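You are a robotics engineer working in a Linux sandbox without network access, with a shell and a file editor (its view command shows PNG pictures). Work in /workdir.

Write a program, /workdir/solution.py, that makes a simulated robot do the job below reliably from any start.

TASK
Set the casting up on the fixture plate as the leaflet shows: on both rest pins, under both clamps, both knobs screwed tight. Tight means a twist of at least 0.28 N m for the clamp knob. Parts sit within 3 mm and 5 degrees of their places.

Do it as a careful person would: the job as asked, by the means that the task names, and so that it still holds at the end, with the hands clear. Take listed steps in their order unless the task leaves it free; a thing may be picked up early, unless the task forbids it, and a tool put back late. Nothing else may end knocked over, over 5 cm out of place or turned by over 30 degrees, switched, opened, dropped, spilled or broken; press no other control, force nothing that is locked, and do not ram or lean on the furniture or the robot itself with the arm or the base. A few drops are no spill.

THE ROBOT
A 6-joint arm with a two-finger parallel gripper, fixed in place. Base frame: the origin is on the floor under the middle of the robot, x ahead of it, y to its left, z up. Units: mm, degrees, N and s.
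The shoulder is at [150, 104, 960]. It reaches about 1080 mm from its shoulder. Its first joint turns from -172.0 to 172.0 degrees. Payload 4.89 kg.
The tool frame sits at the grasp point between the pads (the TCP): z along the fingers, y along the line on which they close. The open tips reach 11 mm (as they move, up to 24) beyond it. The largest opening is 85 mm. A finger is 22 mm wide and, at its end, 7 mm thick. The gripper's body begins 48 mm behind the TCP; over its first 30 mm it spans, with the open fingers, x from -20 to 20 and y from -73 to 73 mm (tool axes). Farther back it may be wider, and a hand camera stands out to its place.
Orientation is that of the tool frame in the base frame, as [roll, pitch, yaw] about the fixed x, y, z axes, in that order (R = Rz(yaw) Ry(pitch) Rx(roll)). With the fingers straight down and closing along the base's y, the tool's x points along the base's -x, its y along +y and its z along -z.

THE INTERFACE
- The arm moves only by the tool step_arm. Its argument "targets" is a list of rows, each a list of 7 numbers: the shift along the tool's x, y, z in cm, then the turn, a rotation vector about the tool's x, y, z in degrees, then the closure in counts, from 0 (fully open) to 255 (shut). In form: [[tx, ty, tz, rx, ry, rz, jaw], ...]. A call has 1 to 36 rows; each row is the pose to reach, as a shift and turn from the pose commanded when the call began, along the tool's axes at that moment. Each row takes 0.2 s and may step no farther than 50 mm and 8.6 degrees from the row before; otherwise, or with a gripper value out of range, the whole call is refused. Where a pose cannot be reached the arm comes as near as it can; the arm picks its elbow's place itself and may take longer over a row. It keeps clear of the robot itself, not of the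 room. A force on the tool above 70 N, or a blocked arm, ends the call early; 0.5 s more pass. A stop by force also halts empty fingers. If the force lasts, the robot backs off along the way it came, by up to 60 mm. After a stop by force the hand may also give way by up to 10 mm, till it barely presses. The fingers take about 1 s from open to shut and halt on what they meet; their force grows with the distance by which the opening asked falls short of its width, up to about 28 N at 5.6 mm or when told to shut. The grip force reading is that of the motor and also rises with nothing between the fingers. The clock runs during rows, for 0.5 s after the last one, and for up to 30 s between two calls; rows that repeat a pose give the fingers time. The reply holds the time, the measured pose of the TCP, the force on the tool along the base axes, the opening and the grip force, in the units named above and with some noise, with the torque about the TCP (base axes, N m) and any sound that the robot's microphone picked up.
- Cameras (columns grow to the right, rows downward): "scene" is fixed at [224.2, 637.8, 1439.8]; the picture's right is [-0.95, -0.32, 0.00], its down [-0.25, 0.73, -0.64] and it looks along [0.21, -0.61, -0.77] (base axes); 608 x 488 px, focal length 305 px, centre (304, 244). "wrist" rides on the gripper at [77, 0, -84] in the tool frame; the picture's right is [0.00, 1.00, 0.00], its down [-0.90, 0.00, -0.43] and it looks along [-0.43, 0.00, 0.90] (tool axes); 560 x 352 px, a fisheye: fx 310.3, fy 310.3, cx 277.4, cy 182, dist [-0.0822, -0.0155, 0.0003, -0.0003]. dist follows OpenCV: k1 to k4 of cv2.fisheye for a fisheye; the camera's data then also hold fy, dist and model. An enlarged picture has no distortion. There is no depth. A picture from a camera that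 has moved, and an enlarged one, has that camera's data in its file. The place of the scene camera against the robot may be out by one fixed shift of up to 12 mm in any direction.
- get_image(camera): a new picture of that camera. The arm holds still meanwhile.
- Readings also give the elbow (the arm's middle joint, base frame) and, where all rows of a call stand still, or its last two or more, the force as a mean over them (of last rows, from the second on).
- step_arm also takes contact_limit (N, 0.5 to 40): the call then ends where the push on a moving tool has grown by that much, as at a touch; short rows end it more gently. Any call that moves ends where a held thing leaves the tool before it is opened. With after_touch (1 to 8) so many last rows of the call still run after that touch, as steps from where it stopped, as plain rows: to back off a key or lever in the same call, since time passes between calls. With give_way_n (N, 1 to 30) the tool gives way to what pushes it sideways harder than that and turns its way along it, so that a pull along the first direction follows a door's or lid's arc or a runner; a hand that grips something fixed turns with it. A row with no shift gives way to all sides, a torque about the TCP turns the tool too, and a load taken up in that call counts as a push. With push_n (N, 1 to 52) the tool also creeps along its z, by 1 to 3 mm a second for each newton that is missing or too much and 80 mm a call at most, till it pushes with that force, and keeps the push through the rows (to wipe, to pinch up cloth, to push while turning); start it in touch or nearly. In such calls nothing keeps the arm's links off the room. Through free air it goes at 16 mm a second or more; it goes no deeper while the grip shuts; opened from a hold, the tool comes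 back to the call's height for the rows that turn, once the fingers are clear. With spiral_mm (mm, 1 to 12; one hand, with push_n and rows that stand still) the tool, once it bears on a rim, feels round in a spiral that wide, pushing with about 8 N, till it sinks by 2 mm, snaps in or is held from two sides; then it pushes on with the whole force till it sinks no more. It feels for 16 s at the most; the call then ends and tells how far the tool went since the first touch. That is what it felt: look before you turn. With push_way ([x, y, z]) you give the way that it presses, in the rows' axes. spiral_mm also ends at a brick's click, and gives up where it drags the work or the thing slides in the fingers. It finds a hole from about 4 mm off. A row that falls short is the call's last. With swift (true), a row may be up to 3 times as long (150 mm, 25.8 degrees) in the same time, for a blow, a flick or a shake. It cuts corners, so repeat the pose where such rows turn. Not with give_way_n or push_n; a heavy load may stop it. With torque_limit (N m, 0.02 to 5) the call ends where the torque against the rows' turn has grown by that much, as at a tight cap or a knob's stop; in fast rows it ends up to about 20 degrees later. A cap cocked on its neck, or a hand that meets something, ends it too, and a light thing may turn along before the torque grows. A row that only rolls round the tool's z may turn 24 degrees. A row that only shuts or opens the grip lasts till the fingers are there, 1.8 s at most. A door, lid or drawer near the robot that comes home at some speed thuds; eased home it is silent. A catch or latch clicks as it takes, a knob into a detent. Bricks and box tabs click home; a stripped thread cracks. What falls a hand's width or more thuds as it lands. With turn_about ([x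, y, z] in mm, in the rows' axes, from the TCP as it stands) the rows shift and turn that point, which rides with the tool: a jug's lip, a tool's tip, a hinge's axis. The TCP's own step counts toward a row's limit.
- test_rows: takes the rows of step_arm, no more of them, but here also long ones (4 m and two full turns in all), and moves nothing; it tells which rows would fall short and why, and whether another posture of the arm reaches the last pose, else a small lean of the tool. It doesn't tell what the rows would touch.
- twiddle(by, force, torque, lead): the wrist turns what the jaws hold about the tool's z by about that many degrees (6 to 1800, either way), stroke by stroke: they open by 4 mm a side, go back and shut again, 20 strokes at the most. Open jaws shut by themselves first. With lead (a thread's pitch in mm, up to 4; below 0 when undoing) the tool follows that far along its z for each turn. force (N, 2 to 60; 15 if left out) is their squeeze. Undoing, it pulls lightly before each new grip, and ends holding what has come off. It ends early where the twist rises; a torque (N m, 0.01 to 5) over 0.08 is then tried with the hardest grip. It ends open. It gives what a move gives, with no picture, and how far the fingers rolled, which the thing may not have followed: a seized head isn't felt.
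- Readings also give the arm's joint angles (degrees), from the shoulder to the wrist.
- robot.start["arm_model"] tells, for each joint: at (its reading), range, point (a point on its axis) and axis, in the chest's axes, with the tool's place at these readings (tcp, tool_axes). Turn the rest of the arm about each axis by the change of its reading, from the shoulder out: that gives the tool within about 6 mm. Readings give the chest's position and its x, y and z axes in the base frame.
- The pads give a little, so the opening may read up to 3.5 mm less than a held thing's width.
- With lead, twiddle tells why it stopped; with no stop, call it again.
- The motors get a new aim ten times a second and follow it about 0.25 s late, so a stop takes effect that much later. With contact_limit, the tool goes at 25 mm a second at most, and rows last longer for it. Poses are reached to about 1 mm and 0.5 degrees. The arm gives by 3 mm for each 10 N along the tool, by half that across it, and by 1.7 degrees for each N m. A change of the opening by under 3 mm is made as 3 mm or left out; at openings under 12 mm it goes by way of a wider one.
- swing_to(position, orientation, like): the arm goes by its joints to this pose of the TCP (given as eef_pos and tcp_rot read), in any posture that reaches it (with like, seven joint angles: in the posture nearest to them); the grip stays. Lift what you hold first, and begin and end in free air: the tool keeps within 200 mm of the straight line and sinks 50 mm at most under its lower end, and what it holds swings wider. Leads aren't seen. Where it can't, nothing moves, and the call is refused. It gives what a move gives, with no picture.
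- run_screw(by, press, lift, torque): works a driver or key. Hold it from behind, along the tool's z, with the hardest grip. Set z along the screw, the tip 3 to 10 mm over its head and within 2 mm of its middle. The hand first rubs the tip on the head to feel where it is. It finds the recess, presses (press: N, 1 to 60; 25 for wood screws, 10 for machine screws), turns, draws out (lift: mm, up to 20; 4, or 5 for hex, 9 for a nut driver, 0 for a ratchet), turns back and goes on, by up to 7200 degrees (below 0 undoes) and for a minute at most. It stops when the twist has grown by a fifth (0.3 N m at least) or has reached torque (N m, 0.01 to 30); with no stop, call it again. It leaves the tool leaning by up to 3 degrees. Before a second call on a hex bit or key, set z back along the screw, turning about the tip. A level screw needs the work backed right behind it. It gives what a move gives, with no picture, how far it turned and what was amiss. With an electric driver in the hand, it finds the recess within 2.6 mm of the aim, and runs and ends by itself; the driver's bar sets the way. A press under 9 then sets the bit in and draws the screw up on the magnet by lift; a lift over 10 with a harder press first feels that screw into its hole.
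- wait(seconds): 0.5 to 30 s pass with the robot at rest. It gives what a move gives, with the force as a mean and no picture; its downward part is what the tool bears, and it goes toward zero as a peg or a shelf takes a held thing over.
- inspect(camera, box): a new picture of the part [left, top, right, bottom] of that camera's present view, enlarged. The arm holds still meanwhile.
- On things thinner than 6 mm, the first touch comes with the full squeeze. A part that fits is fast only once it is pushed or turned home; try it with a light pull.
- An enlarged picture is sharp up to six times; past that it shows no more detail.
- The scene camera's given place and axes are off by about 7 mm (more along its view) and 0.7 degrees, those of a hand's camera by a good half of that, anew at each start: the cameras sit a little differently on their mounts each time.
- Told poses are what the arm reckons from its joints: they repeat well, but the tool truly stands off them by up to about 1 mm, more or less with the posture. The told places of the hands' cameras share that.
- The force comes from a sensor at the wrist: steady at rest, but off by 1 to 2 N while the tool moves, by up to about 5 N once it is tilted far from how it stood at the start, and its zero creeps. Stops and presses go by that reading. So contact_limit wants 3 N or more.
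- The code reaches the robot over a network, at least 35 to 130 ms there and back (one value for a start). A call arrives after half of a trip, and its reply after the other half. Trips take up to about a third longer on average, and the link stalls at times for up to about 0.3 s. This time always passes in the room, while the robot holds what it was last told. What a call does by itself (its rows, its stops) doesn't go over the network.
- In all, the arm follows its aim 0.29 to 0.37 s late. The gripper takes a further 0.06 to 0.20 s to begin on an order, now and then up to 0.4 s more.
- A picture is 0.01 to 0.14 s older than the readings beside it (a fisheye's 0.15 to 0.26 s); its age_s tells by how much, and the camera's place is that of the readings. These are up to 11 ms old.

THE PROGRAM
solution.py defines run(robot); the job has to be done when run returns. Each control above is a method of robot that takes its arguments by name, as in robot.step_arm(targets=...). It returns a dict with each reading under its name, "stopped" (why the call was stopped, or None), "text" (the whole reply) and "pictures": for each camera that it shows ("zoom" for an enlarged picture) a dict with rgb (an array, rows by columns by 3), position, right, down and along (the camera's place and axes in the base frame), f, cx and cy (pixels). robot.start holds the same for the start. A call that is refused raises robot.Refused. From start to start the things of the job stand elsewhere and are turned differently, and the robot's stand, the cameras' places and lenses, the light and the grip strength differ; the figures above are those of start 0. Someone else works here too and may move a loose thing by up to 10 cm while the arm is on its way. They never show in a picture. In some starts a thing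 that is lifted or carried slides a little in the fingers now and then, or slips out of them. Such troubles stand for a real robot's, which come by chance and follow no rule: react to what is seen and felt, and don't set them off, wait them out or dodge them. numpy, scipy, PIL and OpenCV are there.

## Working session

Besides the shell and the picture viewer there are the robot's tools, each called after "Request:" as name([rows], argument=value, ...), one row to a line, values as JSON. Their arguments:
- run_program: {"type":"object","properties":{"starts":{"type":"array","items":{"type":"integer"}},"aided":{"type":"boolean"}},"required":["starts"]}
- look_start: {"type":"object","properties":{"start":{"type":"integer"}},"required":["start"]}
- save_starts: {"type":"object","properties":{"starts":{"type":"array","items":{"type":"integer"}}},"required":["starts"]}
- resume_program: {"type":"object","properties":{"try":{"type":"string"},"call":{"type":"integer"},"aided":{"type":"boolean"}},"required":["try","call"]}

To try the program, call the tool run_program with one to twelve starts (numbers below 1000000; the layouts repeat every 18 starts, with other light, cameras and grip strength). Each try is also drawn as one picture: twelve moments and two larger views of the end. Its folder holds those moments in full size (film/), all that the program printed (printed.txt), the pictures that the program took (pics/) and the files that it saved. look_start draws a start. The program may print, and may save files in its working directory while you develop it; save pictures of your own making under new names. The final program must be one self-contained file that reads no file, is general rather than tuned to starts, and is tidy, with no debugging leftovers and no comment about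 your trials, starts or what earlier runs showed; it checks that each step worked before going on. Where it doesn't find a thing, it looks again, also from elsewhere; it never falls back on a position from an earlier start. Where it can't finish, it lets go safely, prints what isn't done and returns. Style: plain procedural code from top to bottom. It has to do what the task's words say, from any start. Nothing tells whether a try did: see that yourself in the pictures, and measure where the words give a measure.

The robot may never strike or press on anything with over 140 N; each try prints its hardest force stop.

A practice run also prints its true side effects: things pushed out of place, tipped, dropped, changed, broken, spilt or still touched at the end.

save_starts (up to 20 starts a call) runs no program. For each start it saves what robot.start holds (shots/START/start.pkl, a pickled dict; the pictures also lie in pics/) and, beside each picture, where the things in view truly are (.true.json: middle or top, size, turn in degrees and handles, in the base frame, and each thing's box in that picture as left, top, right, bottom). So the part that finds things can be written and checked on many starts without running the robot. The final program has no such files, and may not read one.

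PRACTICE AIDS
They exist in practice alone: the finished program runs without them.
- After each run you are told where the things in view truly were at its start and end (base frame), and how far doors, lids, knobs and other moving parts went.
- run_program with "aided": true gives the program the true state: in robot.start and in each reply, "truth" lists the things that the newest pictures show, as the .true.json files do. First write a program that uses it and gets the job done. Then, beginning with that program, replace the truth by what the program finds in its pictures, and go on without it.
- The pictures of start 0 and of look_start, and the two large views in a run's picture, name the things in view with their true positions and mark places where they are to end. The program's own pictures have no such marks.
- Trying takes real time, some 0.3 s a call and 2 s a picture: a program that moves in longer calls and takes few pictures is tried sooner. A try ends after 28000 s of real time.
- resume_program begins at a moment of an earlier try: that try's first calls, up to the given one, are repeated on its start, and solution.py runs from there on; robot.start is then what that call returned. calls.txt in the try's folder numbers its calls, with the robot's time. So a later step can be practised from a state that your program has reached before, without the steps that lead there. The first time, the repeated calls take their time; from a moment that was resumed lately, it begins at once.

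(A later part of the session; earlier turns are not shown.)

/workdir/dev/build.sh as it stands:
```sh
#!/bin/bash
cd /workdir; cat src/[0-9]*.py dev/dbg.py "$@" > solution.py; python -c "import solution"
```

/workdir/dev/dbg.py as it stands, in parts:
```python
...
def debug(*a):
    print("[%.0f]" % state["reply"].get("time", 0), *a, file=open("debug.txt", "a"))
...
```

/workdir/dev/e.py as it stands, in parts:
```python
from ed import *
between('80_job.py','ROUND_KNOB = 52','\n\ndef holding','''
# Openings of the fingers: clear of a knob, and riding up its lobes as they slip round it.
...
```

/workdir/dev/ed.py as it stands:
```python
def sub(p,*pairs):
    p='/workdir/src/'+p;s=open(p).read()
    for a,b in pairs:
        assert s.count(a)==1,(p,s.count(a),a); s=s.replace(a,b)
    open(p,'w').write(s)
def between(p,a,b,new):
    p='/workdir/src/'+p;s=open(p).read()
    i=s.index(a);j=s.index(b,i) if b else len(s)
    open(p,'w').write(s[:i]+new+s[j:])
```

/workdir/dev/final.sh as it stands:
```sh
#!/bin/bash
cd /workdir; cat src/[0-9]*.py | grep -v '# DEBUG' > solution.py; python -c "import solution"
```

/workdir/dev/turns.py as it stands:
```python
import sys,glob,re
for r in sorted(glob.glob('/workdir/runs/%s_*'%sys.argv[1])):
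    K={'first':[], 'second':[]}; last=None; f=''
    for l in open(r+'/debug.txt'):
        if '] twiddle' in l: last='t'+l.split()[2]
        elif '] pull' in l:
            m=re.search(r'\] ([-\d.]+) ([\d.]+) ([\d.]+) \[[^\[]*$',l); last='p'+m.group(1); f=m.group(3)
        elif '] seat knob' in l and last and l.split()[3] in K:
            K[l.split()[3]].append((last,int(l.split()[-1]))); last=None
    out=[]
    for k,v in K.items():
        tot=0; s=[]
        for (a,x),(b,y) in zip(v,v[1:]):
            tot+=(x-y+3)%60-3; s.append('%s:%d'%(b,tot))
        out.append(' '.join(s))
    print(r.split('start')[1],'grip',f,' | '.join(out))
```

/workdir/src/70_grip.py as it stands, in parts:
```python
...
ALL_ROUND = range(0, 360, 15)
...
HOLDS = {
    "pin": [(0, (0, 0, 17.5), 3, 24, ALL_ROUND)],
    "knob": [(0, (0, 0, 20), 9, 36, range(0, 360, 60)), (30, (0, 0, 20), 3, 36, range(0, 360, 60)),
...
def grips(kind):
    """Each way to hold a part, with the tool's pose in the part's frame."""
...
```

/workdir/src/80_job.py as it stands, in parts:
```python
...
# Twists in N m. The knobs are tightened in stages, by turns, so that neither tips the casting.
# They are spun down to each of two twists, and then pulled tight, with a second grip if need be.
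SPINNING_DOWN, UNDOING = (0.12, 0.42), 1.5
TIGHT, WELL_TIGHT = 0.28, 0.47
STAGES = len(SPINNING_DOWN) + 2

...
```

View /workdir/runs/029_start135/film.png

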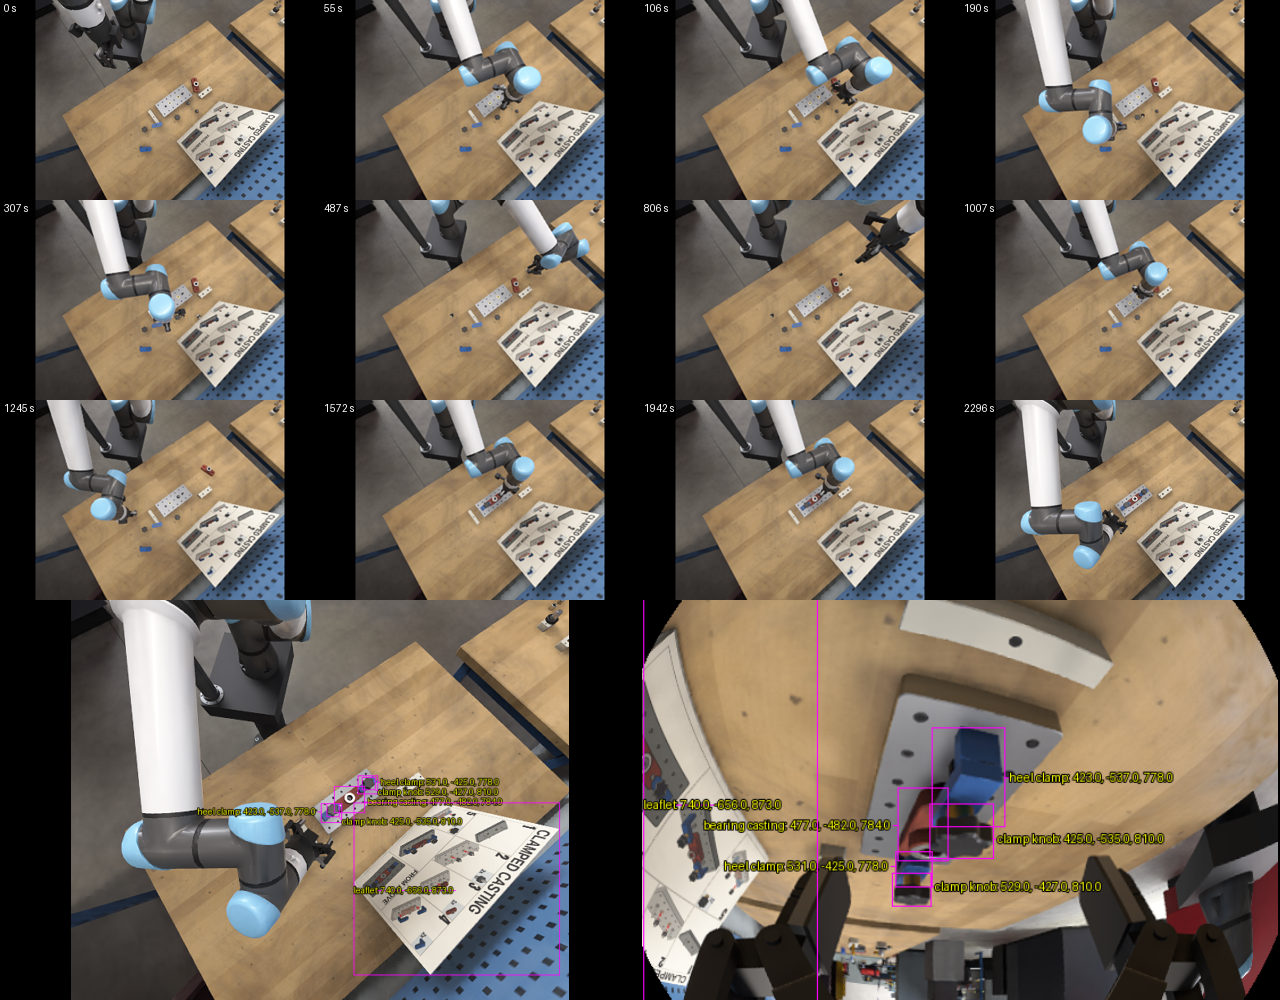

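```bash
cd /workdir; dev/build.sh; cat dev/show.sh dev/sum.sh; df -h . | tail -1
```

```text
#!/bin/bash
# show.sh run [from] [to] [pattern]
awk -F'[][]' -v a=${2:-0} -v b=${3:-99999} '$2>=a && $2<=b' /workdir/runs/$1/debug.txt | grep -E "${4:-.}" | sed -e 's/  */ /g; s/\[ /[/g; s/ \]/]/g; s/stopped in row/row/; s/; the commanded.*//' | cut -c1-200
#!/bin/bash
# setbacks with context, and notable events
for r in /workdir/runs/$1_*; do b=$(basename $r); echo "== $b"; /workdir/dev/show.sh $b | awk '{l[NR]=$0} END{for(i=1;i<=NR;i++){k=0; if(l[i]~/SETBACK|spiral|\] push|MISCH/||l[i+1]~/SETBACK/||(l[i]~/examine/&&l[i]~/None/))k=1; if(l[i]~/in hand/){s=l[i];sub(/.*in hand [a-z]* \[/,"",s);gsub(/\]/,"",s);split(s,a," ");if(a[1]*a[1]+a[3]*a[3]>2.2||a[5]*a[5]>6||(a[7]<.7&&a[8]<.7))k=1}; if(l[i]~/\] check/){s=l[i];sub(/.*check \[/,"",s);gsub(/\]/,"",s);split(s,a," ");if(a[7]<.7||a[1]*a[1]+a[2]*a[2]>1.5)k=1}; if(l[i]~/\] seat/&&l[i]~/[a-z] 0\.[0-6][0-9]* \[/)k=1; if(k&&l[i]!~/as much as was asked/)print l[i]}}'; done
/dev/vda        252G   29G   53G  35% /
```

Request:
run_program(starts=[138,135,136,140,144], aided=true)

```text
start 138: the program ran to its end; ended at 1369 s after 520 calls; force stops 0; side effects: none; picture: runs/041_start138/film.png
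truly, at the start (base frame, mm): bearing casting middle [550.0, -506.0, 746.0], turned 81.0 degrees; rest pin middle [298.0, -535.0, 748.0], turned 98.0 degrees; heel clamp middle [312.0, -474.0, 739.0], turned 29.0 degrees; rest pin middle [502.0, -750.0, 748.0], turned 157.0 degrees; heel clamp middle [94.0, -608.0, 739.0], turned 29.0 degrees; clamp knob middle [350.0, -765.0, 744.0], turned 106.0 degrees; clamp knob middle [162.0, -929.0, 744.0], turned 156.0 degrees
truly, at the end (base frame, mm): bearing casting middle [396.0, -618.0, 775.0], turned -176.0 degrees; heel clamp middle [476.0, -611.0, 769.0], turned 4.0 degrees; rest pin middle [359.0, -621.0, 755.0], turned -170.0 degrees; heel clamp middle [319.0, -624.0, 769.0], turned -177.0 degrees; clamp knob middle [471.0, -612.0, 801.0], turned 149.0 degrees; clamp knob middle [322.0, -624.0, 801.0], turned -146.0 degrees; leaflet middle [451.0, -928.0, 864.0], turned -180.0 degrees
The casting is clamped; its knobs bear at least 0.47 and 0.49 N m.

start 135: the program ran to its end; ended at 1306 s after 493 calls; force stops 0; side effects: none; picture: runs/041_start135/film.png
truly, at the start (base frame, mm): bearing casting middle [619.0, -339.0, 755.0], turned -72.0 degrees; rest pin middle [644.0, -535.0, 757.0], turned 62.0 degrees; heel clamp middle [385.0, -670.0, 758.0], turned 23.0 degrees; rest pin middle [580.0, -488.0, 757.0], turned -96.0 degrees; heel clamp middle [335.0, -830.0, 748.0], turned -173.0 degrees; clamp knob middle [515.0, -598.0, 753.0], turned 69.0 degrees; clamp knob middle [308.0, -711.0, 753.0], turned 48.0 degrees
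truly, at the end (base frame, mm): bearing casting middle [477.0, -481.0, 784.0], turned -134.0 degrees; rest pin middle [451.0, -509.0, 764.0], turned 8.0 degrees; heel clamp middle [532.0, -425.0, 778.0], turned 45.0 degrees; heel clamp middle [422.0, -537.0, 778.0], turned -135.0 degrees; clamp knob middle [425.0, -535.0, 810.0], turned 103.0 degrees; clamp knob middle [529.0, -427.0, 810.0], turned 102.0 degrees; leaflet middle [740.0, -656.0, 873.0], turned -130.0 degrees
The casting is clamped; its knobs bear at least 0.49 and 0.48 N m.

start 136: the program ran to its end; ended at 1738 s after 751 calls; force stops 0; side effects: none; picture: runs/041_start136/film.png
truly, at the start (base frame, mm): bearing casting middle [28.0, 612.0, 760.0], turned 163.0 degrees; rest pin middle [260.0, 783.0, 762.0], turned -95.0 degrees; heel clamp middle [644.0, 836.0, 753.0], turned 178.0 degrees; rest pin middle [369.0, 729.0, 758.0], turned 115.0 degrees; heel clamp middle [493.0, 680.0, 762.0], turned 46.0 degrees; clamp knob middle [396.0, 790.0, 759.0], turned 3.0 degrees; clamp knob middle [496.0, 582.0, 759.0], turned 105.0 degrees
truly, at the end (base frame, mm): bearing casting middle [364.0, 652.0, 789.0], turned 3.0 degrees; heel clamp middle [443.0, 656.0, 784.0], turned 2.0 degrees; rest pin middle [402.0, 654.0, 769.0], turned 87.0 degrees; heel clamp middle [286.0, 648.0, 784.0], turned -177.0 degrees; clamp knob middle [439.0, 656.0, 816.0], turned 38.0 degrees; clamp knob middle [289.0, 649.0, 816.0], turned 100.0 degrees; leaflet middle [297.0, 946.0, 878.0], turned 1.0 degrees
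Setback: stopped in row 8: the held thing left the tool; the commanded pose is now the measured one
Setback: stopped in row 8: the held thing left the tool; the commanded pose is now the measured one
The casting is clamped; its knobs bear at least 0.31 and 0.37 N m.

start 140: the program ran to its end; ended at 1958 s after 826 calls; force stops 0; side effects: none; picture: runs/041_start140/film.png
truly, at the start (base frame, mm): bearing casting middle [338.0, 460.0, 752.0], turned 115.0 degrees; rest pin middle [537.0, 321.0, 749.0], turned -36.0 degrees; heel clamp middle [830.0, 232.0, 745.0], turned 81.0 degrees; rest pin middle [492.0, 669.0, 754.0], turned 142.0 degrees; heel clamp middle [740.0, 368.0, 754.0], turned 50.0 degrees; clamp knob middle [777.0, 119.0, 751.0], turned -81.0 degrees; clamp knob middle [645.0, 464.0, 751.0], turned 82.0 degrees
truly, at the end (base frame, mm): bearing casting middle [611.0, 378.0, 781.0], turned -41.0 degrees; rest pin middle [640.0, 353.0, 761.0], turned 81.0 degrees; heel clamp middle [552.0, 430.0, 776.0], turned 139.0 degrees; heel clamp middle [670.0, 326.0, 776.0], turned -41.0 degrees; clamp knob middle [554.0, 427.0, 808.0], turned 33.0 degrees; clamp knob middle [668.0, 329.0, 808.0], turned 50.0 degrees; leaflet middle [889.0, 519.0, 870.0], turned -35.0 degrees
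Setback: the part has turned too far in the fingers
Setback: the knob didn't get tight
The casting is clamped; its knobs bear at least 0.34 and 0.31 N m.

start 144: the program ran to its end; ended at 1691 s after 680 calls; force stops 0; side effects: none; picture: runs/041_start144/film.png
truly, at the start (base frame, mm): bearing casting middle [321.0, 446.0, 748.0], turned 50.0 degrees; rest pin middle [413.0, 518.0, 750.0], turned 55.0 degrees; heel clamp middle [651.0, 62.0, 741.0], turned 101.0 degrees; rest pin middle [390.0, 438.0, 750.0], turned 42.0 degrees; heel clamp middle [719.0, 374.0, 741.0], turned -140.0 degrees; clamp knob middle [904.0, 224.0, 746.0], turned -121.0 degrees; clamp knob middle [749.0, 126.0, 746.0], turned -95.0 degrees
truly, at the end (base frame, mm): bearing casting middle [597.0, 315.0, 777.0], turned -42.0 degrees; rest pin middle [625.0, 290.0, 757.0], turned 0.0 degrees; heel clamp middle [539.0, 368.0, 771.0], turned 138.0 degrees; heel clamp middle [655.0, 263.0, 771.0], turned -42.0 degrees; clamp knob middle [653.0, 265.0, 803.0], turned -77.0 degrees; clamp knob middle [541.0, 366.0, 803.0], turned 14.0 degrees; leaflet middle [778.0, 533.0, 866.0], turned -41.0 degrees
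Setback: stopped in row 8: the held thing left the tool; the commanded pose is now the measured one
The casting is clamped; its knobs bear at least 0.37 and 0.40 N m.
```

```bash
cd /workdir; dev/sum.sh 041 | grep -v "seat knob"; for s in 136 140 144; do dev/show.sh 041_start$s 0 9999 "pull|twiddle"; done; python dev/turns.py 041; for s in 135 136 138 140 144; do dev/show.sh 041_start$s | tail -3; done
```

```text
== 041_start135
== 041_start136
[119] examine pin [107. 31. 17.] None
[129] examine pin [107. 31. 17.] None
[254] in hand pin [-0.12 0.05 2.52 -0.01 0.61 -0.] 0.65 0.87 err [0.39 -0.28 1.92] tilt 0.2/1 err [0.6 -0.09 -0.6] tilt 0.8/1
[375] MISCH odd {'row 8': 'the held thing left the tool
[375] SETBACK row 8: the held thing left the tool
[469] in hand clamp [4.37 0.03 8.55 0.09 -7.13 -0.34] 0.26 0.89 err [0.77 0.43 6.52] tilt 90.2/83 err [0.61 1.39 -0.74] tilt 83.0/83
[507] MISCH odd {'row 8': 'the held thing left the tool
[507] SETBACK row 8: the held thing left the tool
== 041_start138
== 041_start140
[336] in hand casting [10.97 0.5 1.46 -0.06 56.13 0.24] 0.11 0.64 err [0.91 -0.76 6.71] tilt 0.6/58 err [2.33 -1.31 -1.42] tilt 56.6/58
[341] in hand casting [12.08 -0.43 -10.95 -0.16 23.74 -0.15] 0.41 0.65 err [13.69 -10.73 3.33] tilt 1.2/25 err [5.93 -4.59 -1.7] tilt 24.9/25
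[341] SETBACK the part has turned too far in the fingers
[530] in hand clamp [-2.61 -0.01 4.3 -0.07 -3.98 0.23] 0.45 0.98 err [-0.43 0.96 4.64] tilt 0.2/4 err [0.57 0.08 0.06] tilt 3.9/4
[1644] SETBACK the knob didn't get tight
== 041_start144
[168] MISCH odd {'row 8': 'the held thing left the tool
[168] SETBACK row 8: the held thing left the tool
[574] in hand knob [-0.26 -0.12 4.46 0. -0.22 -0.05] 0.24 0.94 err [0.15 0.11 4.43] tilt 0.4/0 err [0.16 0.36 -0.02] tilt 0.6/0
[832] twiddle 0.12 900.0 [0.29 0.29 -2.12 0.73 0.73 0.37] None
[897] twiddle 0.12 900.0 [0.09 -0.01 -2.39 0.21 0.77 0.03] None
[915] twiddle 0.12 124.0 [0.09 0.29 -0.47 -0.35 0.21 -99.28] the twist at the wrist rose to the torque asked for
[999] twiddle 0.12 900.0 [0.22 -0.86 -1.85 -0.83 0.35 -0.15] None
[1064] twiddle 0.12 900.0 [0.12 -0.96 -2.23 -0.86 0.26 -0.27] None
[1082] twiddle 0.12 124.0 [0.02 -1.16 -0.6 -0.11 0.57 -101.24] the twist at the wrist rose to the torque asked for
[1113] twiddle 0.42 9.0 [0.29 0.39 -0.55 0.18 0.1 -13.95] the twist at the wrist rose to the torque asked for
[1148] twiddle 0.42 9.0 [0.42 -0.86 -0.23 0.13 -0.05 -11.95] the twist at the wrist rose to the torque asked for
[1325] pull 0.0 [0.12 0.27 0.15 0.3 0.1 0.13 0.32 0.27 0.25 0.24 0.29 0.3 0.39 0.2 0.16] 0.31 38.5 24.2 [-0.4, -3.4, -2.5]
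[1495] pull 0.01 [0.13 0.17 0.18 0.24 0.21 0.21 0.29 0.29 0.32 0.28 0.28 0.3 0.32 0.26] 0.3 38.5 23.5 [1.3, -7.2, 0.0]
[1593] pull 0.01 [0.3 0.34 0.27 0.27 0.32 0.25 0.27] 0.3 38.5 23.6 [-4.6, -0.5, -0.9]
[1700] pull -0.01 [0.29 0.35 0.38 0.44 0.26 0.38 0.23 0.23] 0.37 38.5 24.2 [2.2, -0.7, -0.9]
[761] twiddle 0.12 900.0 [-0.28 0.2 -2.35 -0.1 0.43 -179.69] None
[827] twiddle 0.12 900.0 [-0.28 -0.7 -1.42 0.79 0.34 0.33] None
[854] twiddle 0.12 127.0 [-0.48 -0.4 -0.6 0.08 0.23 77.43] the twist at the wrist rose to the torque asked for
[947] twiddle 0.12 900.0 [-0.19 0.26 -2.04 -0.01 -1.03 0.23] None
[1015] twiddle 0.12 900.0 [-0.09 0.16 -2.52 0.5 -0.29 0.64] None
[1033] twiddle 0.12 106.0 [-0.29 0.56 -0.89 0.07 -0.15 -98.33] the twist at the wrist rose to the torque asked for
[1073] twiddle 0.42 8.0 [-0.18 -0.3 0.07 -0.13 0.18 -13.84] the twist at the wrist rose to the torque asked for
[1113] twiddle 0.42 0.0 [0.31 -0.14 0.17 0.22 0.04 -11.39] the twist at the wrist rose to the torque asked for
[1256] pull 0.03 [0.13 0.19 0.21 0.23 0.26 0.24 0.28 0.24 0.2 0.23 0.18] 0.25 38.4 20.1 [-2.2, -0.7, -4.1]
[1420] pull 0.01 [0.16 0.2 0.17 0.25 0.2 0.3 0.23 0.19 0.24 0.25 0.32 0.27 0.15] 0.27 38.4 20.1 [-1.3, -0.7, -3.8]
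[1523] pull 0.02 [0.32 0.38 0.36 0.3 0.24 0.18 0.1] 0.34 38.4 19.9 [-1.3, 0.1, -1.7]
[1628] pull 0.03 [0.26 0.26 0.29 0.21 0.27 0.29 0.22] 0.26 38.4 20.5 [-0.2, 1.3, -4.8]
[1730] twiddle 0.42 0.0 [0.11 -0.04 -0.63 0.1 0. -0.81] the twist at the wrist rose to the torque asked for
[1820] pull 0.04 [0.31 0.42 0.21 0.23 0.19 0.24] 0.29 38.4 19.7 [-1.0, 1.1, -3.9]
[1915] pull 0.01 [0.32 0.38 0.33 0.18 0.34 0.17] 0.31 38.4 20.6 [-1.3, -0.2, -2.6]
[676] twiddle 0.12 900.0 [-0.3 0.56 -2.61 0.12 0.6 0.49] None
[745] twiddle 0.12 900.0 [0. 0.36 -2.78 0.02 0.8 1.22] None
[774] twiddle 0.12 150.0 [-0.4 0.36 -0.06 -0.15 0.38 16.49] the twist at the wrist rose to the torque asked for
[866] twiddle 0.12 900.0 [0.19 0.3 -3.75 0.73 -0.52 0.35] None
[936] twiddle 0.12 900.0 [-0.11 0.2 -2.03 0.77 -0.38 0.9] None
[955] twiddle 0.12 121.0 [-0.21 0.4 -0.2 0.23 -0.34 -102.54] the twist at the wrist rose to the torque asked for
[992] twiddle 0.42 11.0 [0.1 0.36 -0.18 0.04 0.41 -14.61] the twist at the wrist rose to the torque asked for
[1032] twiddle 0.42 0.0 [-0.01 0.3 -0.48 -0.03 -0.09 -11.2] the twist at the wrist rose to the torque asked for
[1213] pull 0.0 [0.18 0.14 0.19 0.3 0.29 0.29 0.31 0.36 0.33 0.32 0.37 0.26 0.34 0.32 0.25] 0.34 38.4 27.4 [0.6, -1.0, -3.0]
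[1425] pull -0.02 [0.11 -0.01 0.21 0.15 0.37 0.21 0.44 0.34 0.33 0.39 0.43 0.37 0.39 0.38 0.36 0.33 0.31 0.33] 0.4 38.4 27.7 [-0.7, 2.7, -1.6]
[1542] pull -0.02 [0.27 0.39 0.34 0.47 0.29 0.22 0.36 0.19] 0.37 38.4 27.0 [-2.1, 2.1, -1.8]
[1649] pull -0.02 [0.43 0.27 0.5 0.39 0.34 0.27 0.19] 0.4 38.4 27.8 [-3.0, 0.3, -0.4]
135 grip 38.8 t0.42:18 p0.5:62 | t0.42:18 p0.48:58
136 grip 24.2 t0.42:14 p0.31:47 p0.3:56 | t0.42:12 p0.3:43 p0.37:54
138 grip 44.9 t0.42:12 p0.47:64 | t0.42:20 p0.49:63
140 grip 20.6 t0.42:15 p0.25:37 p0.34:45 | t0.42:12 p0.27:38 p0.26:49 t0.42:48 p0.29:55 p0.31:61
144 grip 27.8 t0.42:16 p0.34:50 p0.37:62 | t0.42:12 p0.4:54 p0.4:62
[1292] seat casting casting 0.96 [0.26 -0.3 0.77] err [-0.02 -0.33 -0.31] tilt 0.8/0 46
[1298] seat clamp first clamp 0.88 [0.54 -0.17 0.85] err [0.66 -0.04 0.31] tilt 0.1/0 [102, 103, -0.7, -0.7] 45
[1306] seat clamp second clamp 0.95 [0.44 -0.38 0.34] err [0.61 -0.09 0.11] tilt 0.2/0 [102, 103, -0.7, -0.7] 45
[1726] seat casting casting 0.98 [0.3 -0.25 1.2] err [-0.22 0.53 -0.01] tilt 1.2/0 3
[1732] seat clamp first clamp 0.93 [0.85 -0.23 0.1] err [0.54 0.2 -0.48] tilt 0.1/0 [100, 38, -0.2, -1.2] 3
[1738] seat clamp second clamp 0.98 [0.95 0.02 1.04] err [0.17 0.25 -0.23] tilt 0.4/0 [100, 38, -0.2, -1.2] 2
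[1354] seat casting casting 0.9 [0.32 0.42 0.28] err [1.15 0.24 0.64] tilt 0.3/0 4
[1362] seat clamp first clamp 0.82 [1.03 -0.41 0.74] err [0.27 -0.42 0.31] tilt 0.7/0 [149, -146, -0.3, -1.3] 4
[1369] seat clamp second clamp 0.89 [0.18 -0.07 1.77] err [-0.05 0.39 0.65] tilt 1.1/0 [149, -146, -0.3, -1.3] 3
[1944] seat casting casting 0.96 [0.17 -0.17 0.72] err [0.78 -0.33 -0.21] tilt 0.7/0 19
[1950] seat clamp first clamp 0.82 [0.54 -0.1 0.46] err [1.07 -0.32 -0.64] tilt 0.4/0 [33, 50, 0.2, 0.2] 19
[1958] seat clamp second clamp 0.93 [0.8 -0.14 0.44] err [-0.12 -0. -0.68] tilt 0.4/0 [33, 50, 0.2, 0.2] 19
[1673] seat casting casting 0.97 [0.36 -0.28 1.1] err [0.58 0.41 0.03] tilt 1.1/0 18
[1679] seat clamp first clamp 0.95 [0.38 -0.07 0.29] err [-0.06 -0.68 0.74] tilt 0.2/0 [14, -77, 0.0, 0.0] 18
[1691] seat clamp second clamp 0.91 [0.45 -0.16 0.79] err [0.06 -0.58 0.65] tilt 0.6/0 [14, -77, 0.0, 0.0] 17
```

```bash
cd /workdir/dev; python - <<'E'
from ed import *
sub('80_job.py',('and then pulled tight, with a second grip if need be.','and then pulled tight, with up to three grips.'),('STAGES = len(SPINNING_DOWN) + 2','STAGES = len(SPINNING_DOWN) + 3'))
E
cd ..; python - <<'E'
import glob,re,json
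from PIL import Image,ImageDraw
fs=sorted(glob.glob('runs/029_start135/pics/*.png'),key=lambda f:int(re.search(r'(\d+)_[a-z]+.png',f).group(1)))
names=[f.split('/')[-1][:-4] for f in fs]
sel=[]
for i,n in enumerate(names):
    if 'wrist' in n and i>10 and 'zoom' in names[i-1]: sel+= [fs[i-2],fs[i-1]]
print(len(fs),[s.split('/')[-1] for s in sel])
W=Image.new('RGB',(300*((len(sel)+1)//2),600))
for k,f in enumerate(sel):
    im=Image.open(f).convert('RGB').resize((300,300)); ImageDraw.Draw(im).text((3,3),f.split('/')[-1],fill='yellow'); W.paste(im,(300*(k//2),300*(k%2)))
W.save('dev/a.png')
E
```

```text
225 ['077_zoom.png', '081_zoom.png', '138_zoom.png', '142_zoom.png', '242_zoom.png', '246_zoom.png', '299_zoom.png', '304_zoom.png', '377_zoom.png', '381_zoom.png', '495_zoom.png', '499_zoom.png']
```

View /workdir/dev/a.png

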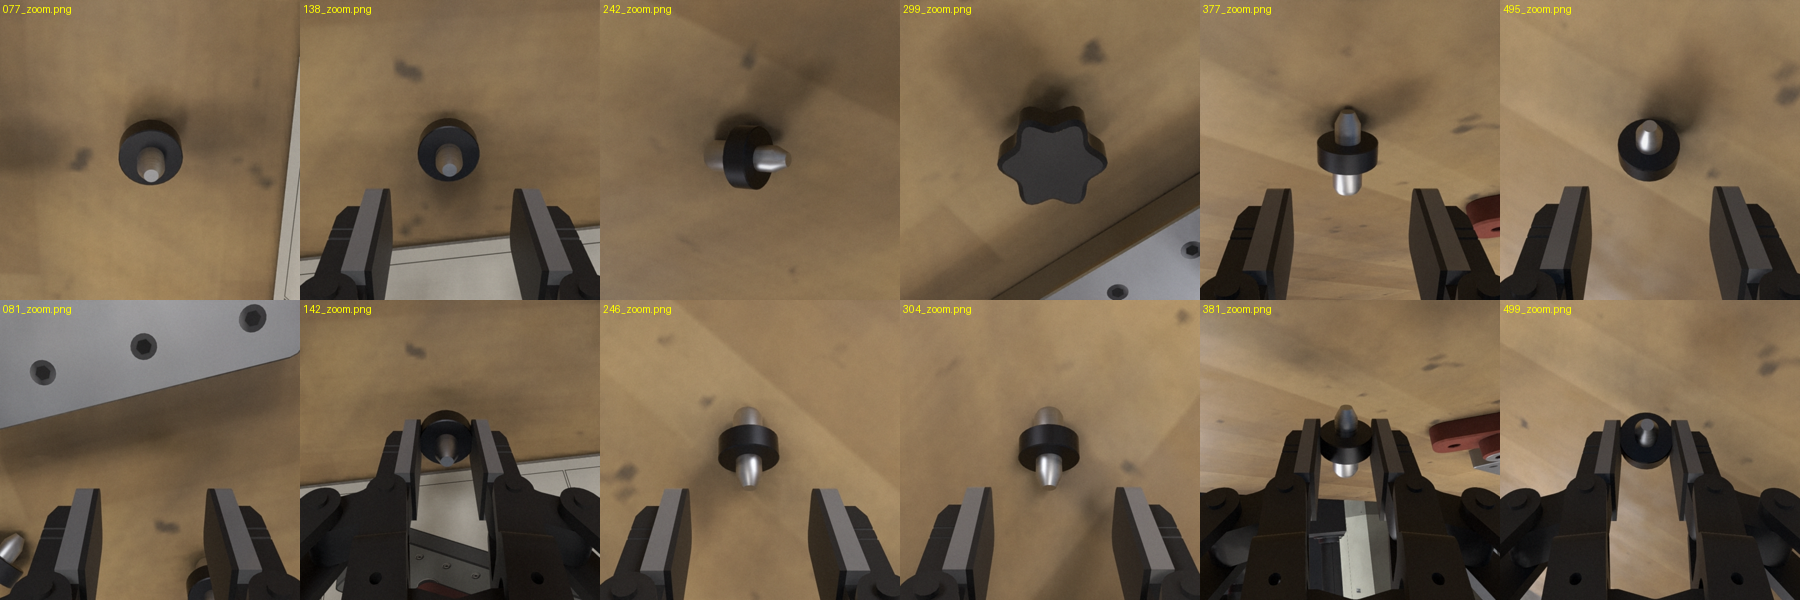

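```bash
cd /workdir; python - <<'E'
import glob,re,collections,numpy as np
C=collections.defaultdict(lambda:[0,0,[]])
for f in sorted(glob.glob('runs/*/debug.txt')):
    n=int(f.split('/')[1][:3])
    if n<10: continue
    key=None
    for l in open(f):
        m=re.search(r'plan (\w+) drawback (\d+) width (\d+) leans (\d+) (\d+)',l)
        if m:
            key=(m.group(1),'straight' if int(m.group(5))<2 and int(m.group(4))<10 else 'leaning'); C[key][0]+=1
        if key and 'SETBACK' in l and ('left the tool' in l or 'slipped' in l): C[key][1]+=1
        m=re.search(r'in hand \w+ \[([^\]]*)\]',l)
        if m and key:
            v=np.array(m.group(1).split(),float)
            if np.hypot(v[0],v[2])>1.8: C[key][2].append(round(float(np.hypot(v[0],v[2]))))
for k in sorted(C): print(k,'picks',C[k][0],'lost',C[k][1],'slides',sorted(C[k][2]))
E
```

```text
('casting', 'leaning') picks 22 lost 3 slides [5, 5, 9, 12, 23, 30, 41]
('casting', 'straight') picks 106 lost 6 slides [2, 3, 3, 3, 3, 3, 4, 4, 5, 5, 8, 11, 11, 13, 14, 16]
('clamp', 'leaning') picks 214 lost 16 slides [2, 2, 2, 2, 3, 3, 3, 3, 3, 4, 4, 4, 4, 4, 4, 5, 5, 5, 6, 8, 10, 18]
('clamp', 'straight') picks 38 lost 2 slides [2, 2, 2, 3, 4]
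('knob', 'leaning') picks 38 lost 0 slides [2, 2]
('knob', 'straight') picks 167 lost 1 slides [2, 2, 2, 2, 3, 3, 3, 3, 4, 4, 4, 4, 4, 4, 4, 4, 5, 5, 5, 5, 6, 7, 8, 9]
('pin', 'leaning') picks 100 lost 6 slides [3, 12]
('pin', 'straight') picks 216 lost 16 slides [2, 2, 2, 2, 3, 4, 4]
```

```bash
cd /workdir/dev; python - <<'E'
from ed import *
sub('70_grip.py',('''    "pin": [(0, (0, 0, 17.5), 3, 24, ALL_ROUND)],''','''    "pin": [(0, (0, 0, 17.5), 7, 24, ALL_ROUND), (25, (0, 0, 17.5), 3, 24, ALL_ROUND)],'''))
E
cd ..; dev/build.sh
```

```text
(no output)
```

Request:
run_program(starts=[2074,2026,2066,2097,2060,2062,2030,2002], aided=true)

```text
start 2074: the program ran to its end; ended at 2020 s after 864 calls; force stops 0; side effects: none; picture: runs/042_start2074/film.png
truly, at the start (base frame, mm): bearing casting middle [716.0, 31.0, 745.0], turned 79.0 degrees; rest pin middle [552.0, -180.0, 747.0], turned -96.0 degrees; heel clamp middle [851.0, -541.0, 738.0], turned -150.0 degrees; rest pin middle [716.0, -380.0, 743.0], turned -62.0 degrees; heel clamp middle [707.0, -530.0, 749.0], turned -42.0 degrees; clamp knob middle [724.0, -432.0, 744.0], turned -46.0 degrees; clamp knob middle [706.0, -298.0, 744.0], turned -164.0 degrees
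truly, at the end (base frame, mm): bearing casting middle [613.0, -335.0, 774.0], turned -87.0 degrees; heel clamp middle [617.0, -414.0, 769.0], turned -88.0 degrees; rest pin middle [616.0, -373.0, 754.0], turned -145.0 degrees; heel clamp middle [609.0, -256.0, 769.0], turned 93.0 degrees; clamp knob middle [609.0, -260.0, 801.0], turned -8.0 degrees; clamp knob middle [618.0, -410.0, 801.0], turned 171.0 degrees; leaflet middle [873.0, -272.0, 863.0], turned -87.0 degrees
Setback: the pin is no longer where it was
The casting is clamped; its knobs bear at least 0.41 and 0.42 N m.

start 2026: the program ran to its end; ended at 1462 s after 580 calls; force stops 0; side effects: none; picture: runs/042_start2026/film.png
truly, at the start (base frame, mm): bearing casting middle [28.0, 612.0, 755.0], turned 163.0 degrees; rest pin middle [260.0, 783.0, 757.0], turned -95.0 degrees; heel clamp middle [644.0, 836.0, 748.0], turned 178.0 degrees; rest pin middle [369.0, 729.0, 753.0], turned 115.0 degrees; heel clamp middle [493.0, 680.0, 757.0], turned 46.0 degrees; clamp knob middle [396.0, 790.0, 754.0], turned 3.0 degrees; clamp knob middle [496.0, 582.0, 754.0], turned 105.0 degrees
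truly, at the end (base frame, mm): bearing casting middle [364.0, 652.0, 784.0], turned 3.0 degrees; heel clamp middle [442.0, 655.0, 779.0], turned 2.0 degrees; rest pin middle [402.0, 654.0, 764.0], turned 89.0 degrees; heel clamp middle [286.0, 648.0, 779.0], turned -177.0 degrees; clamp knob middle [439.0, 656.0, 811.0], turned 34.0 degrees; clamp knob middle [289.0, 649.0, 811.0], turned 102.0 degrees; leaflet middle [297.0, 946.0, 873.0], turned 1.0 degrees
Setback: stopped in row 15: the held thing left the tool; the commanded pose is now the measured one
The casting is clamped; its knobs bear at least 0.51 and 0.47 N m.

start 2066: the program ran to its end; ended at 1388 s after 551 calls; force stops 0; side effects: none; picture: runs/042_start2066/film.png
truly, at the start (base frame, mm): bearing casting middle [333.0, 530.0, 759.0], turned 115.0 degrees; rest pin middle [532.0, 391.0, 756.0], turned -36.0 degrees; heel clamp middle [825.0, 303.0, 752.0], turned 81.0 degrees; rest pin middle [487.0, 740.0, 761.0], turned 142.0 degrees; heel clamp middle [735.0, 439.0, 761.0], turned 50.0 degrees; clamp knob middle [772.0, 190.0, 758.0], turned -81.0 degrees; clamp knob middle [640.0, 534.0, 758.0], turned 82.0 degrees
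truly, at the end (base frame, mm): bearing casting middle [606.0, 448.0, 788.0], turned -41.0 degrees; rest pin middle [635.0, 423.0, 768.0], turned 89.0 degrees; heel clamp middle [547.0, 500.0, 783.0], turned 139.0 degrees; heel clamp middle [665.0, 397.0, 783.0], turned -42.0 degrees; clamp knob middle [550.0, 497.0, 815.0], turned 27.0 degrees; clamp knob middle [663.0, 399.0, 815.0], turned 46.0 degrees; leaflet middle [884.0, 589.0, 877.0], turned -35.0 degrees
The casting is clamped; its knobs bear at least 0.50 and 0.52 N m.

start 2097: the program ran to its end; ended at 1294 s after 505 calls; force stops 0; side effects: none; picture: runs/042_start2097/film.png
truly, at the start (base frame, mm): bearing casting middle [619.0, -339.0, 753.0], turned -72.0 degrees; rest pin middle [644.0, -535.0, 755.0], turned 62.0 degrees; heel clamp middle [385.0, -670.0, 757.0], turned 23.0 degrees; rest pin middle [580.0, -488.0, 755.0], turned -96.0 degrees; heel clamp middle [335.0, -830.0, 746.0], turned -173.0 degrees; clamp knob middle [515.0, -598.0, 752.0], turned 69.0 degrees; clamp knob middle [308.0, -711.0, 752.0], turned 48.0 degrees
truly, at the end (base frame, mm): bearing casting middle [477.0, -481.0, 782.0], turned -134.0 degrees; rest pin middle [451.0, -508.0, 762.0], turned 5.0 degrees; heel clamp middle [531.0, -425.0, 777.0], turned 45.0 degrees; heel clamp middle [422.0, -537.0, 777.0], turned -134.0 degrees; clamp knob middle [425.0, -535.0, 809.0], turned 108.0 degrees; clamp knob middle [529.0, -427.0, 809.0], turned 102.0 degrees; leaflet middle [740.0, -656.0, 871.0], turned -130.0 degrees
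The casting is clamped; its knobs bear at least 0.50 and 0.47 N m.

start 2060: the program ran to its end; ended at 1421 s after 532 calls; force stops 0; side effects: none; picture: runs/042_start2060/film.png
truly, at the start (base frame, mm): bearing casting middle [66.0, 735.0, 749.0], turned -170.0 degrees; rest pin middle [-146.0, 798.0, 751.0], turned -83.0 degrees; heel clamp middle [310.0, 438.0, 742.0], turned 97.0 degrees; rest pin middle [205.0, 498.0, 751.0], turned 113.0 degrees; heel clamp middle [414.0, 642.0, 742.0], turned -134.0 degrees; clamp knob middle [264.0, 736.0, 748.0], turned 162.0 degrees; clamp knob middle [194.0, 770.0, 748.0], turned 87.0 degrees
truly, at the end (base frame, mm): bearing casting middle [160.0, 630.0, 778.0], turned -175.0 degrees; rest pin middle [199.0, 633.0, 758.0], turned -146.0 degrees; heel clamp middle [239.0, 636.0, 773.0], turned 3.0 degrees; heel clamp middle [82.0, 622.0, 773.0], turned -175.0 degrees; clamp knob middle [86.0, 623.0, 805.0], turned -180.0 degrees; clamp knob middle [236.0, 636.0, 805.0], turned 95.0 degrees; leaflet middle [109.0, 910.0, 867.0], turned 6.0 degrees
Setback: stopped in row 8: the held thing left the tool; the commanded pose is now the measured one
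The casting is clamped; its knobs bear at least 0.50 and 0.47 N m.

start 2062: the program ran to its end; ended at 2324 s after 971 calls; force stops 0; side effects: none; picture: runs/042_start2062/film.png
truly, at the start (base frame, mm): bearing casting middle [28.0, 612.0, 758.0], turned 163.0 degrees; rest pin middle [260.0, 783.0, 760.0], turned -95.0 degrees; heel clamp middle [644.0, 836.0, 751.0], turned 178.0 degrees; rest pin middle [369.0, 729.0, 755.0], turned 115.0 degrees; heel clamp middle [493.0, 680.0, 760.0], turned 46.0 degrees; clamp knob middle [396.0, 790.0, 757.0], turned 3.0 degrees; clamp knob middle [496.0, 582.0, 757.0], turned 105.0 degrees
truly, at the end (base frame, mm): bearing casting middle [364.0, 652.0, 787.0], turned 3.0 degrees; rest pin middle [402.0, 654.0, 767.0], turned 158.0 degrees; heel clamp middle [442.0, 655.0, 782.0], turned 2.0 degrees; heel clamp middle [285.0, 648.0, 782.0], turned -178.0 degrees; clamp knob middle [439.0, 656.0, 814.0], turned 36.0 degrees; clamp knob middle [289.0, 649.0, 814.0], turned 75.0 degrees; leaflet middle [297.0, 946.0, 876.0], turned 1.0 degrees
Setback: stopped in row 5: the held thing left the tool; the commanded pose is now the measured one
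Setback: stopped in row 1: the held thing left the tool; the commanded pose is now the measured one
Setback: stopped in row 8: the held thing left the tool; the commanded pose is now the measured one
Setback: the part in the hand doesn't look as it should
Setback: the part in the hand doesn't look as it should
The casting is clamped; its knobs bear at least 0.52 and 0.48 N m.

start 2030: the program ran to its end; ended at 1293 s after 518 calls; force stops 0; side effects: none; picture: runs/042_start2030/film.png
truly, at the start (base frame, mm): bearing casting middle [338.0, 460.0, 746.0], turned 115.0 degrees; rest pin middle [537.0, 320.0, 743.0], turned -36.0 degrees; heel clamp middle [830.0, 232.0, 739.0], turned 81.0 degrees; rest pin middle [492.0, 669.0, 748.0], turned 142.0 degrees; heel clamp middle [740.0, 368.0, 747.0], turned 50.0 degrees; clamp knob middle [777.0, 119.0, 744.0], turned -81.0 degrees; clamp knob middle [645.0, 464.0, 744.0], turned 82.0 degrees
truly, at the end (base frame, mm): bearing casting middle [611.0, 378.0, 775.0], turned -41.0 degrees; rest pin middle [640.0, 353.0, 755.0], turned 78.0 degrees; heel clamp middle [551.0, 429.0, 769.0], turned 139.0 degrees; heel clamp middle [670.0, 326.0, 769.0], turned -41.0 degrees; clamp knob middle [554.0, 427.0, 801.0], turned 28.0 degrees; clamp knob middle [668.0, 329.0, 801.0], turned 48.0 degrees; leaflet middle [889.0, 519.0, 863.0], turned -35.0 degrees
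The casting is clamped; its knobs bear at least 0.49 and 0.49 N m.

start 2002: the program ran to its end; ended at 1471 s after 615 calls; force stops 0; side effects: none; picture: runs/042_start2002/film.png
truly, at the start (base frame, mm): bearing casting middle [294.0, 765.0, 755.0], turned 124.0 degrees; rest pin middle [327.0, 500.0, 757.0], turned -51.0 degrees; heel clamp middle [794.0, 457.0, 748.0], turned -105.0 degrees; rest pin middle [585.0, 475.0, 752.0], turned -17.0 degrees; heel clamp middle [684.0, 363.0, 759.0], turned 3.0 degrees; clamp knob middle [627.0, 443.0, 754.0], turned -1.0 degrees; clamp knob middle [519.0, 526.0, 754.0], turned -119.0 degrees
truly, at the end (base frame, mm): bearing casting middle [480.0, 434.0, 784.0], turned -42.0 degrees; heel clamp middle [538.0, 382.0, 779.0], turned -42.0 degrees; rest pin middle [509.0, 409.0, 764.0], turned -93.0 degrees; heel clamp middle [422.0, 486.0, 779.0], turned 138.0 degrees; clamp knob middle [424.0, 484.0, 811.0], turned 85.0 degrees; clamp knob middle [536.0, 384.0, 811.0], turned -116.0 degrees; leaflet middle [619.0, 662.0, 873.0], turned -42.0 degrees
The casting is clamped; its knobs bear at least 0.49 and 0.49 N m.
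```

```bash
cd /workdir; python dev/turns.py 042; for r in runs/042_*; do b=$(basename $r); echo == $b; dev/show.sh $b 0 9999 "plan pin" | cut -c1-70; done; dev/sum.sh 042 | grep -v -E "seat knob|MISCH" | cut -c1-130
```

```text
2002 grip 37.1 t0.42:17 p0.49:55 | t0.42:11 p0.43:67 p0.49:74
2026 grip 39.0 t0.42:13 p0.51:48 | t0.42:13 p0.47:56
2030 grip 42.6 t0.42:21 p0.49:50 | t0.42:10 p0.49:61
2060 grip 36.0 t0.42:23 p0.5:60 | t0.42:19 p0.47:63
2062 grip 33.4 t0.42:15 p0.45:67 p0.39:75 p0.52:79 | t0.42:19 p0.48:59
2066 grip 44.7 t0.42:10 p0.5:46 | t0.42:13 p0.52:64
2074 grip 28.7 t0.42:19 p0.33:56 p0.41:65 p0.39:71 | t0.42:17 p0.35:53 p0.4:65 p0.42:73
2097 grip 41.0 t0.42:15 p0.5:65 | t0.42:14 p0.47:59
== 042_start2002
[128] plan pin drawback 29 width 24 leans 0 0 rooms [4 32] [5.48 36.] 
[173] plan pin drawback 80 width 24 leans 26 38 rooms [6 36] [6 36] to
[213] plan pin drawback 65 width 24 leans 29 34 rooms [4.63 36.] [6 36
[254] plan pin drawback 28 width 24 leans 0 0 rooms [6 36] [5.48 36.] 
== 042_start2026
[160] plan pin drawback 27 width 24 leans 0 0 rooms [6 36] [5.48 36.] 
[200] plan pin drawback 68 width 24 leans 18 45 rooms [4.86 36.] [6 36
[244] plan pin drawback 27 width 24 leans 0 0 rooms [6 36] [5.48 36.] 
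== 042_start2030
[118] plan pin drawback 28 width 24 leans 1 0 rooms [6 36] [5.48 36.] 
[164] plan pin drawback 79 width 24 leans 37 27 rooms [5.7 36.] [6 36]
[204] plan pin drawback 75 width 24 leans 29 34 rooms [5.38 36.] [6 36
[249] plan pin drawback 28 width 24 leans 0 0 rooms [6 36] [5.48 36.] 
== 042_start2060
[137] plan pin drawback 28 width 24 leans 0 0 rooms [6 36] [5.48 36.] 
[181] plan pin drawback 29 width 24 leans 0 0 rooms [6 36] [5.48 36.] 
== 042_start2062
[163] plan pin drawback 27 width 24 leans 0 0 rooms [6 36] [5.48 36.] 
[291] plan pin drawback 68 width 24 leans 17 45 rooms [4.99 36.] [6 36
[432] plan pin drawback 27 width 24 leans 1 0 rooms [6 36] [5.48 36.] 
[474] plan pin drawback 76 width 24 leans 28 34 rooms [5.44 36.] [6 36
[515] plan pin drawback 26 width 24 leans 1 0 rooms [6 36] [5.48 36.] 
[629] plan pin drawback 29 width 24 leans 0 0 rooms [6 36] [5.48 36.] 
== 042_start2066
[178] plan pin drawback 28 width 24 leans 0 0 rooms [6 36] [5.48 36.] 
[224] plan pin drawback 79 width 24 leans 37 27 rooms [5.93 36.] [6 36
[266] plan pin drawback 76 width 24 leans 29 34 rooms [5.63 36.] [6 36
[307] plan pin drawback 28 width 24 leans 0 0 rooms [6 36] [5.48 36.] 
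== 042_start2074
[128] plan pin drawback 27 width 24 leans 1 0 rooms [6 36] [5.48 36.] 
[239] plan pin drawback 90 width 24 leans 21 45 rooms [4.43 36.] [6 36
[288] plan pin drawback 27 width 24 leans 1 0 rooms [6 36] [5.48 36.] 
[331] plan pin drawback 83 width 24 leans 26 38 rooms [4.77 36.] [6 36
[377] plan pin drawback 75 width 24 leans 29 34 rooms [4.77 36.] [6 36
[420] plan pin drawback 26 width 24 leans 1 0 rooms [6 36] [5.48 36.] 
== 042_start2097
[126] plan pin drawback 28 width 24 leans 0 0 rooms [4.8 36.] [5.48 36
[166] plan pin drawback 28 width 24 leans 0 0 rooms [6 36] [5.48 36.] 
== 042_start2002
[278] in hand pin [-1.77 0.27 1.26 0.03 -2.26 0.] 0.8 0.89 err [-0.01 -0.58 0.12] tilt 0.3/0 err [1.13 -0.53 -1.15] tilt 2.5/0
== 042_start2026
[139] examine pin [106. 32. 17.] None
[147] examine pin [106. 32. 17.] None
[301] SETBACK row 15: the held thing left the tool
[441] check [0.37 -0.39 -0.05 -0.01 0.02 0.14] 0.66 err [-0.49 0.7 0.22] tilt 5.2/5
[491] in hand clamp [-0.17 -0.47 1.14 -0.04 2.86 -0.02] 0.74 1.0 err [-2.54 -0.33 -0.37] tilt 23.5/24 err [-0.8 -0.42 -1.46] tilt 
[544] in hand clamp [-2.21 0.09 3.08 -0.01 -3.2 -0.01] 0.54 0.97 err [0.85 0.53 2.02] tilt 0.3/4 err [-0.36 0.39 -1.27] tilt 3.5/4
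== 042_start2030
[227] in hand pin [-0.01 0.14 -0.03 -0.05 0.12 0.03] 0.67 0.67 err [0.67 -1.02 0.11] tilt 0.4/3 err [0.67 -0.9 0.15] tilt 0.5/3
== 042_start2060
[279] check [0.02 0.25 -0.06 -0.02 -0.02 0.76] 0.64 err [-0.4 0.43 1.18] tilt 24.1/23
[287] SETBACK row 8: the held thing left the tool
[365] examine pin [7. 36. 17.] None
[373] examine pin [7. 36. 17.] None
[394] check [0.35 0.31 -0.07 -0.04 0.01 0.26] 0.61 err [-0.8 0.68 0.52] tilt 23.1/23
== 042_start2062
[140] examine pin [112. 35. 16.] None
[150] examine pin [112. 35. 16.] None
[184] SETBACK row 5: the held thing left the tool
[320] in hand pin [-6.82 -0.07 10.21 -0. 4.02 -0.02] 0.39 0.66 err [-0.62 -1.46 18.59] tilt 0.3/0 err [-0.64 -0.12 6.52] tilt 4.2/
[322] SETBACK row 1: the held thing left the tool
[531] SETBACK row 8: the held thing left the tool
[690] in hand casting [-1.09 0.15 -3.71 -0.01 -17.96 -0.09] 0.23 0.46 err [15.36 1.02 15.79] tilt 0.6/159 err [11.79 1. 18.74] til
[690] SETBACK the part in the hand doesn't look as it should
[803] examine pin [109. 33. 16.] None
[812] examine pin [109. 33. 16.] None
[842] in hand casting [-1.73 0.22 -0.29 0.08 0.89 -0.17] 0.69 0.8 err [-1.4 0.14 -0.52] tilt 177.3/178 err [-0.22 0.48 -1.52] tilt
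[890] in hand casting [-2.16 0.25 1.52 -0.02 13.69 0.04] 0.14 0.37 err [-0.24 -1.86 5.4] tilt 89.7/38 err [-0.67 -1.79 -0.74] tilt
[898] in hand casting [1.18 -0.1 0.32 -0.02 0.75 -0.03] 0.31 0.37 err [-0.2 -2.41 1.78] tilt 0.4/17 err [-0.09 -2.82 0.72] tilt 0.
[898] SETBACK the part in the hand doesn't look as it should
[1238] in hand knob [-0.29 -0.01 1.91 0. -0.01 -0.02] 0.66 0.93 err [-0.57 0.47 0.26] tilt 0.2/0 err [-0.43 0.73 -1.65] tilt 0.2/0
== 042_start2066
[152] examine pin [-45. 57. 3.] None
[162] examine pin [-45. 57. 3.] None
== 042_start2074
[138] check [0.52 -2.35 0. 0. 0. -0.1] 0.02 err [-83.79 -24.47 4.37] tilt 1.0/62
[138] SETBACK the pin is no longer where it was
== 042_start2097
```

```bash
cd /workdir; dev/final.sh; grep -c -i -E "debug|verbose|truth|pickle" solution.py; cp solution.py keep/solution_final_b.py; rm -rf keep/src_b; cp -r src keep/src_b; md5sum solution.py
```

```text
0
c04644381e72b461efe0e80c28049b9d  solution.py
```

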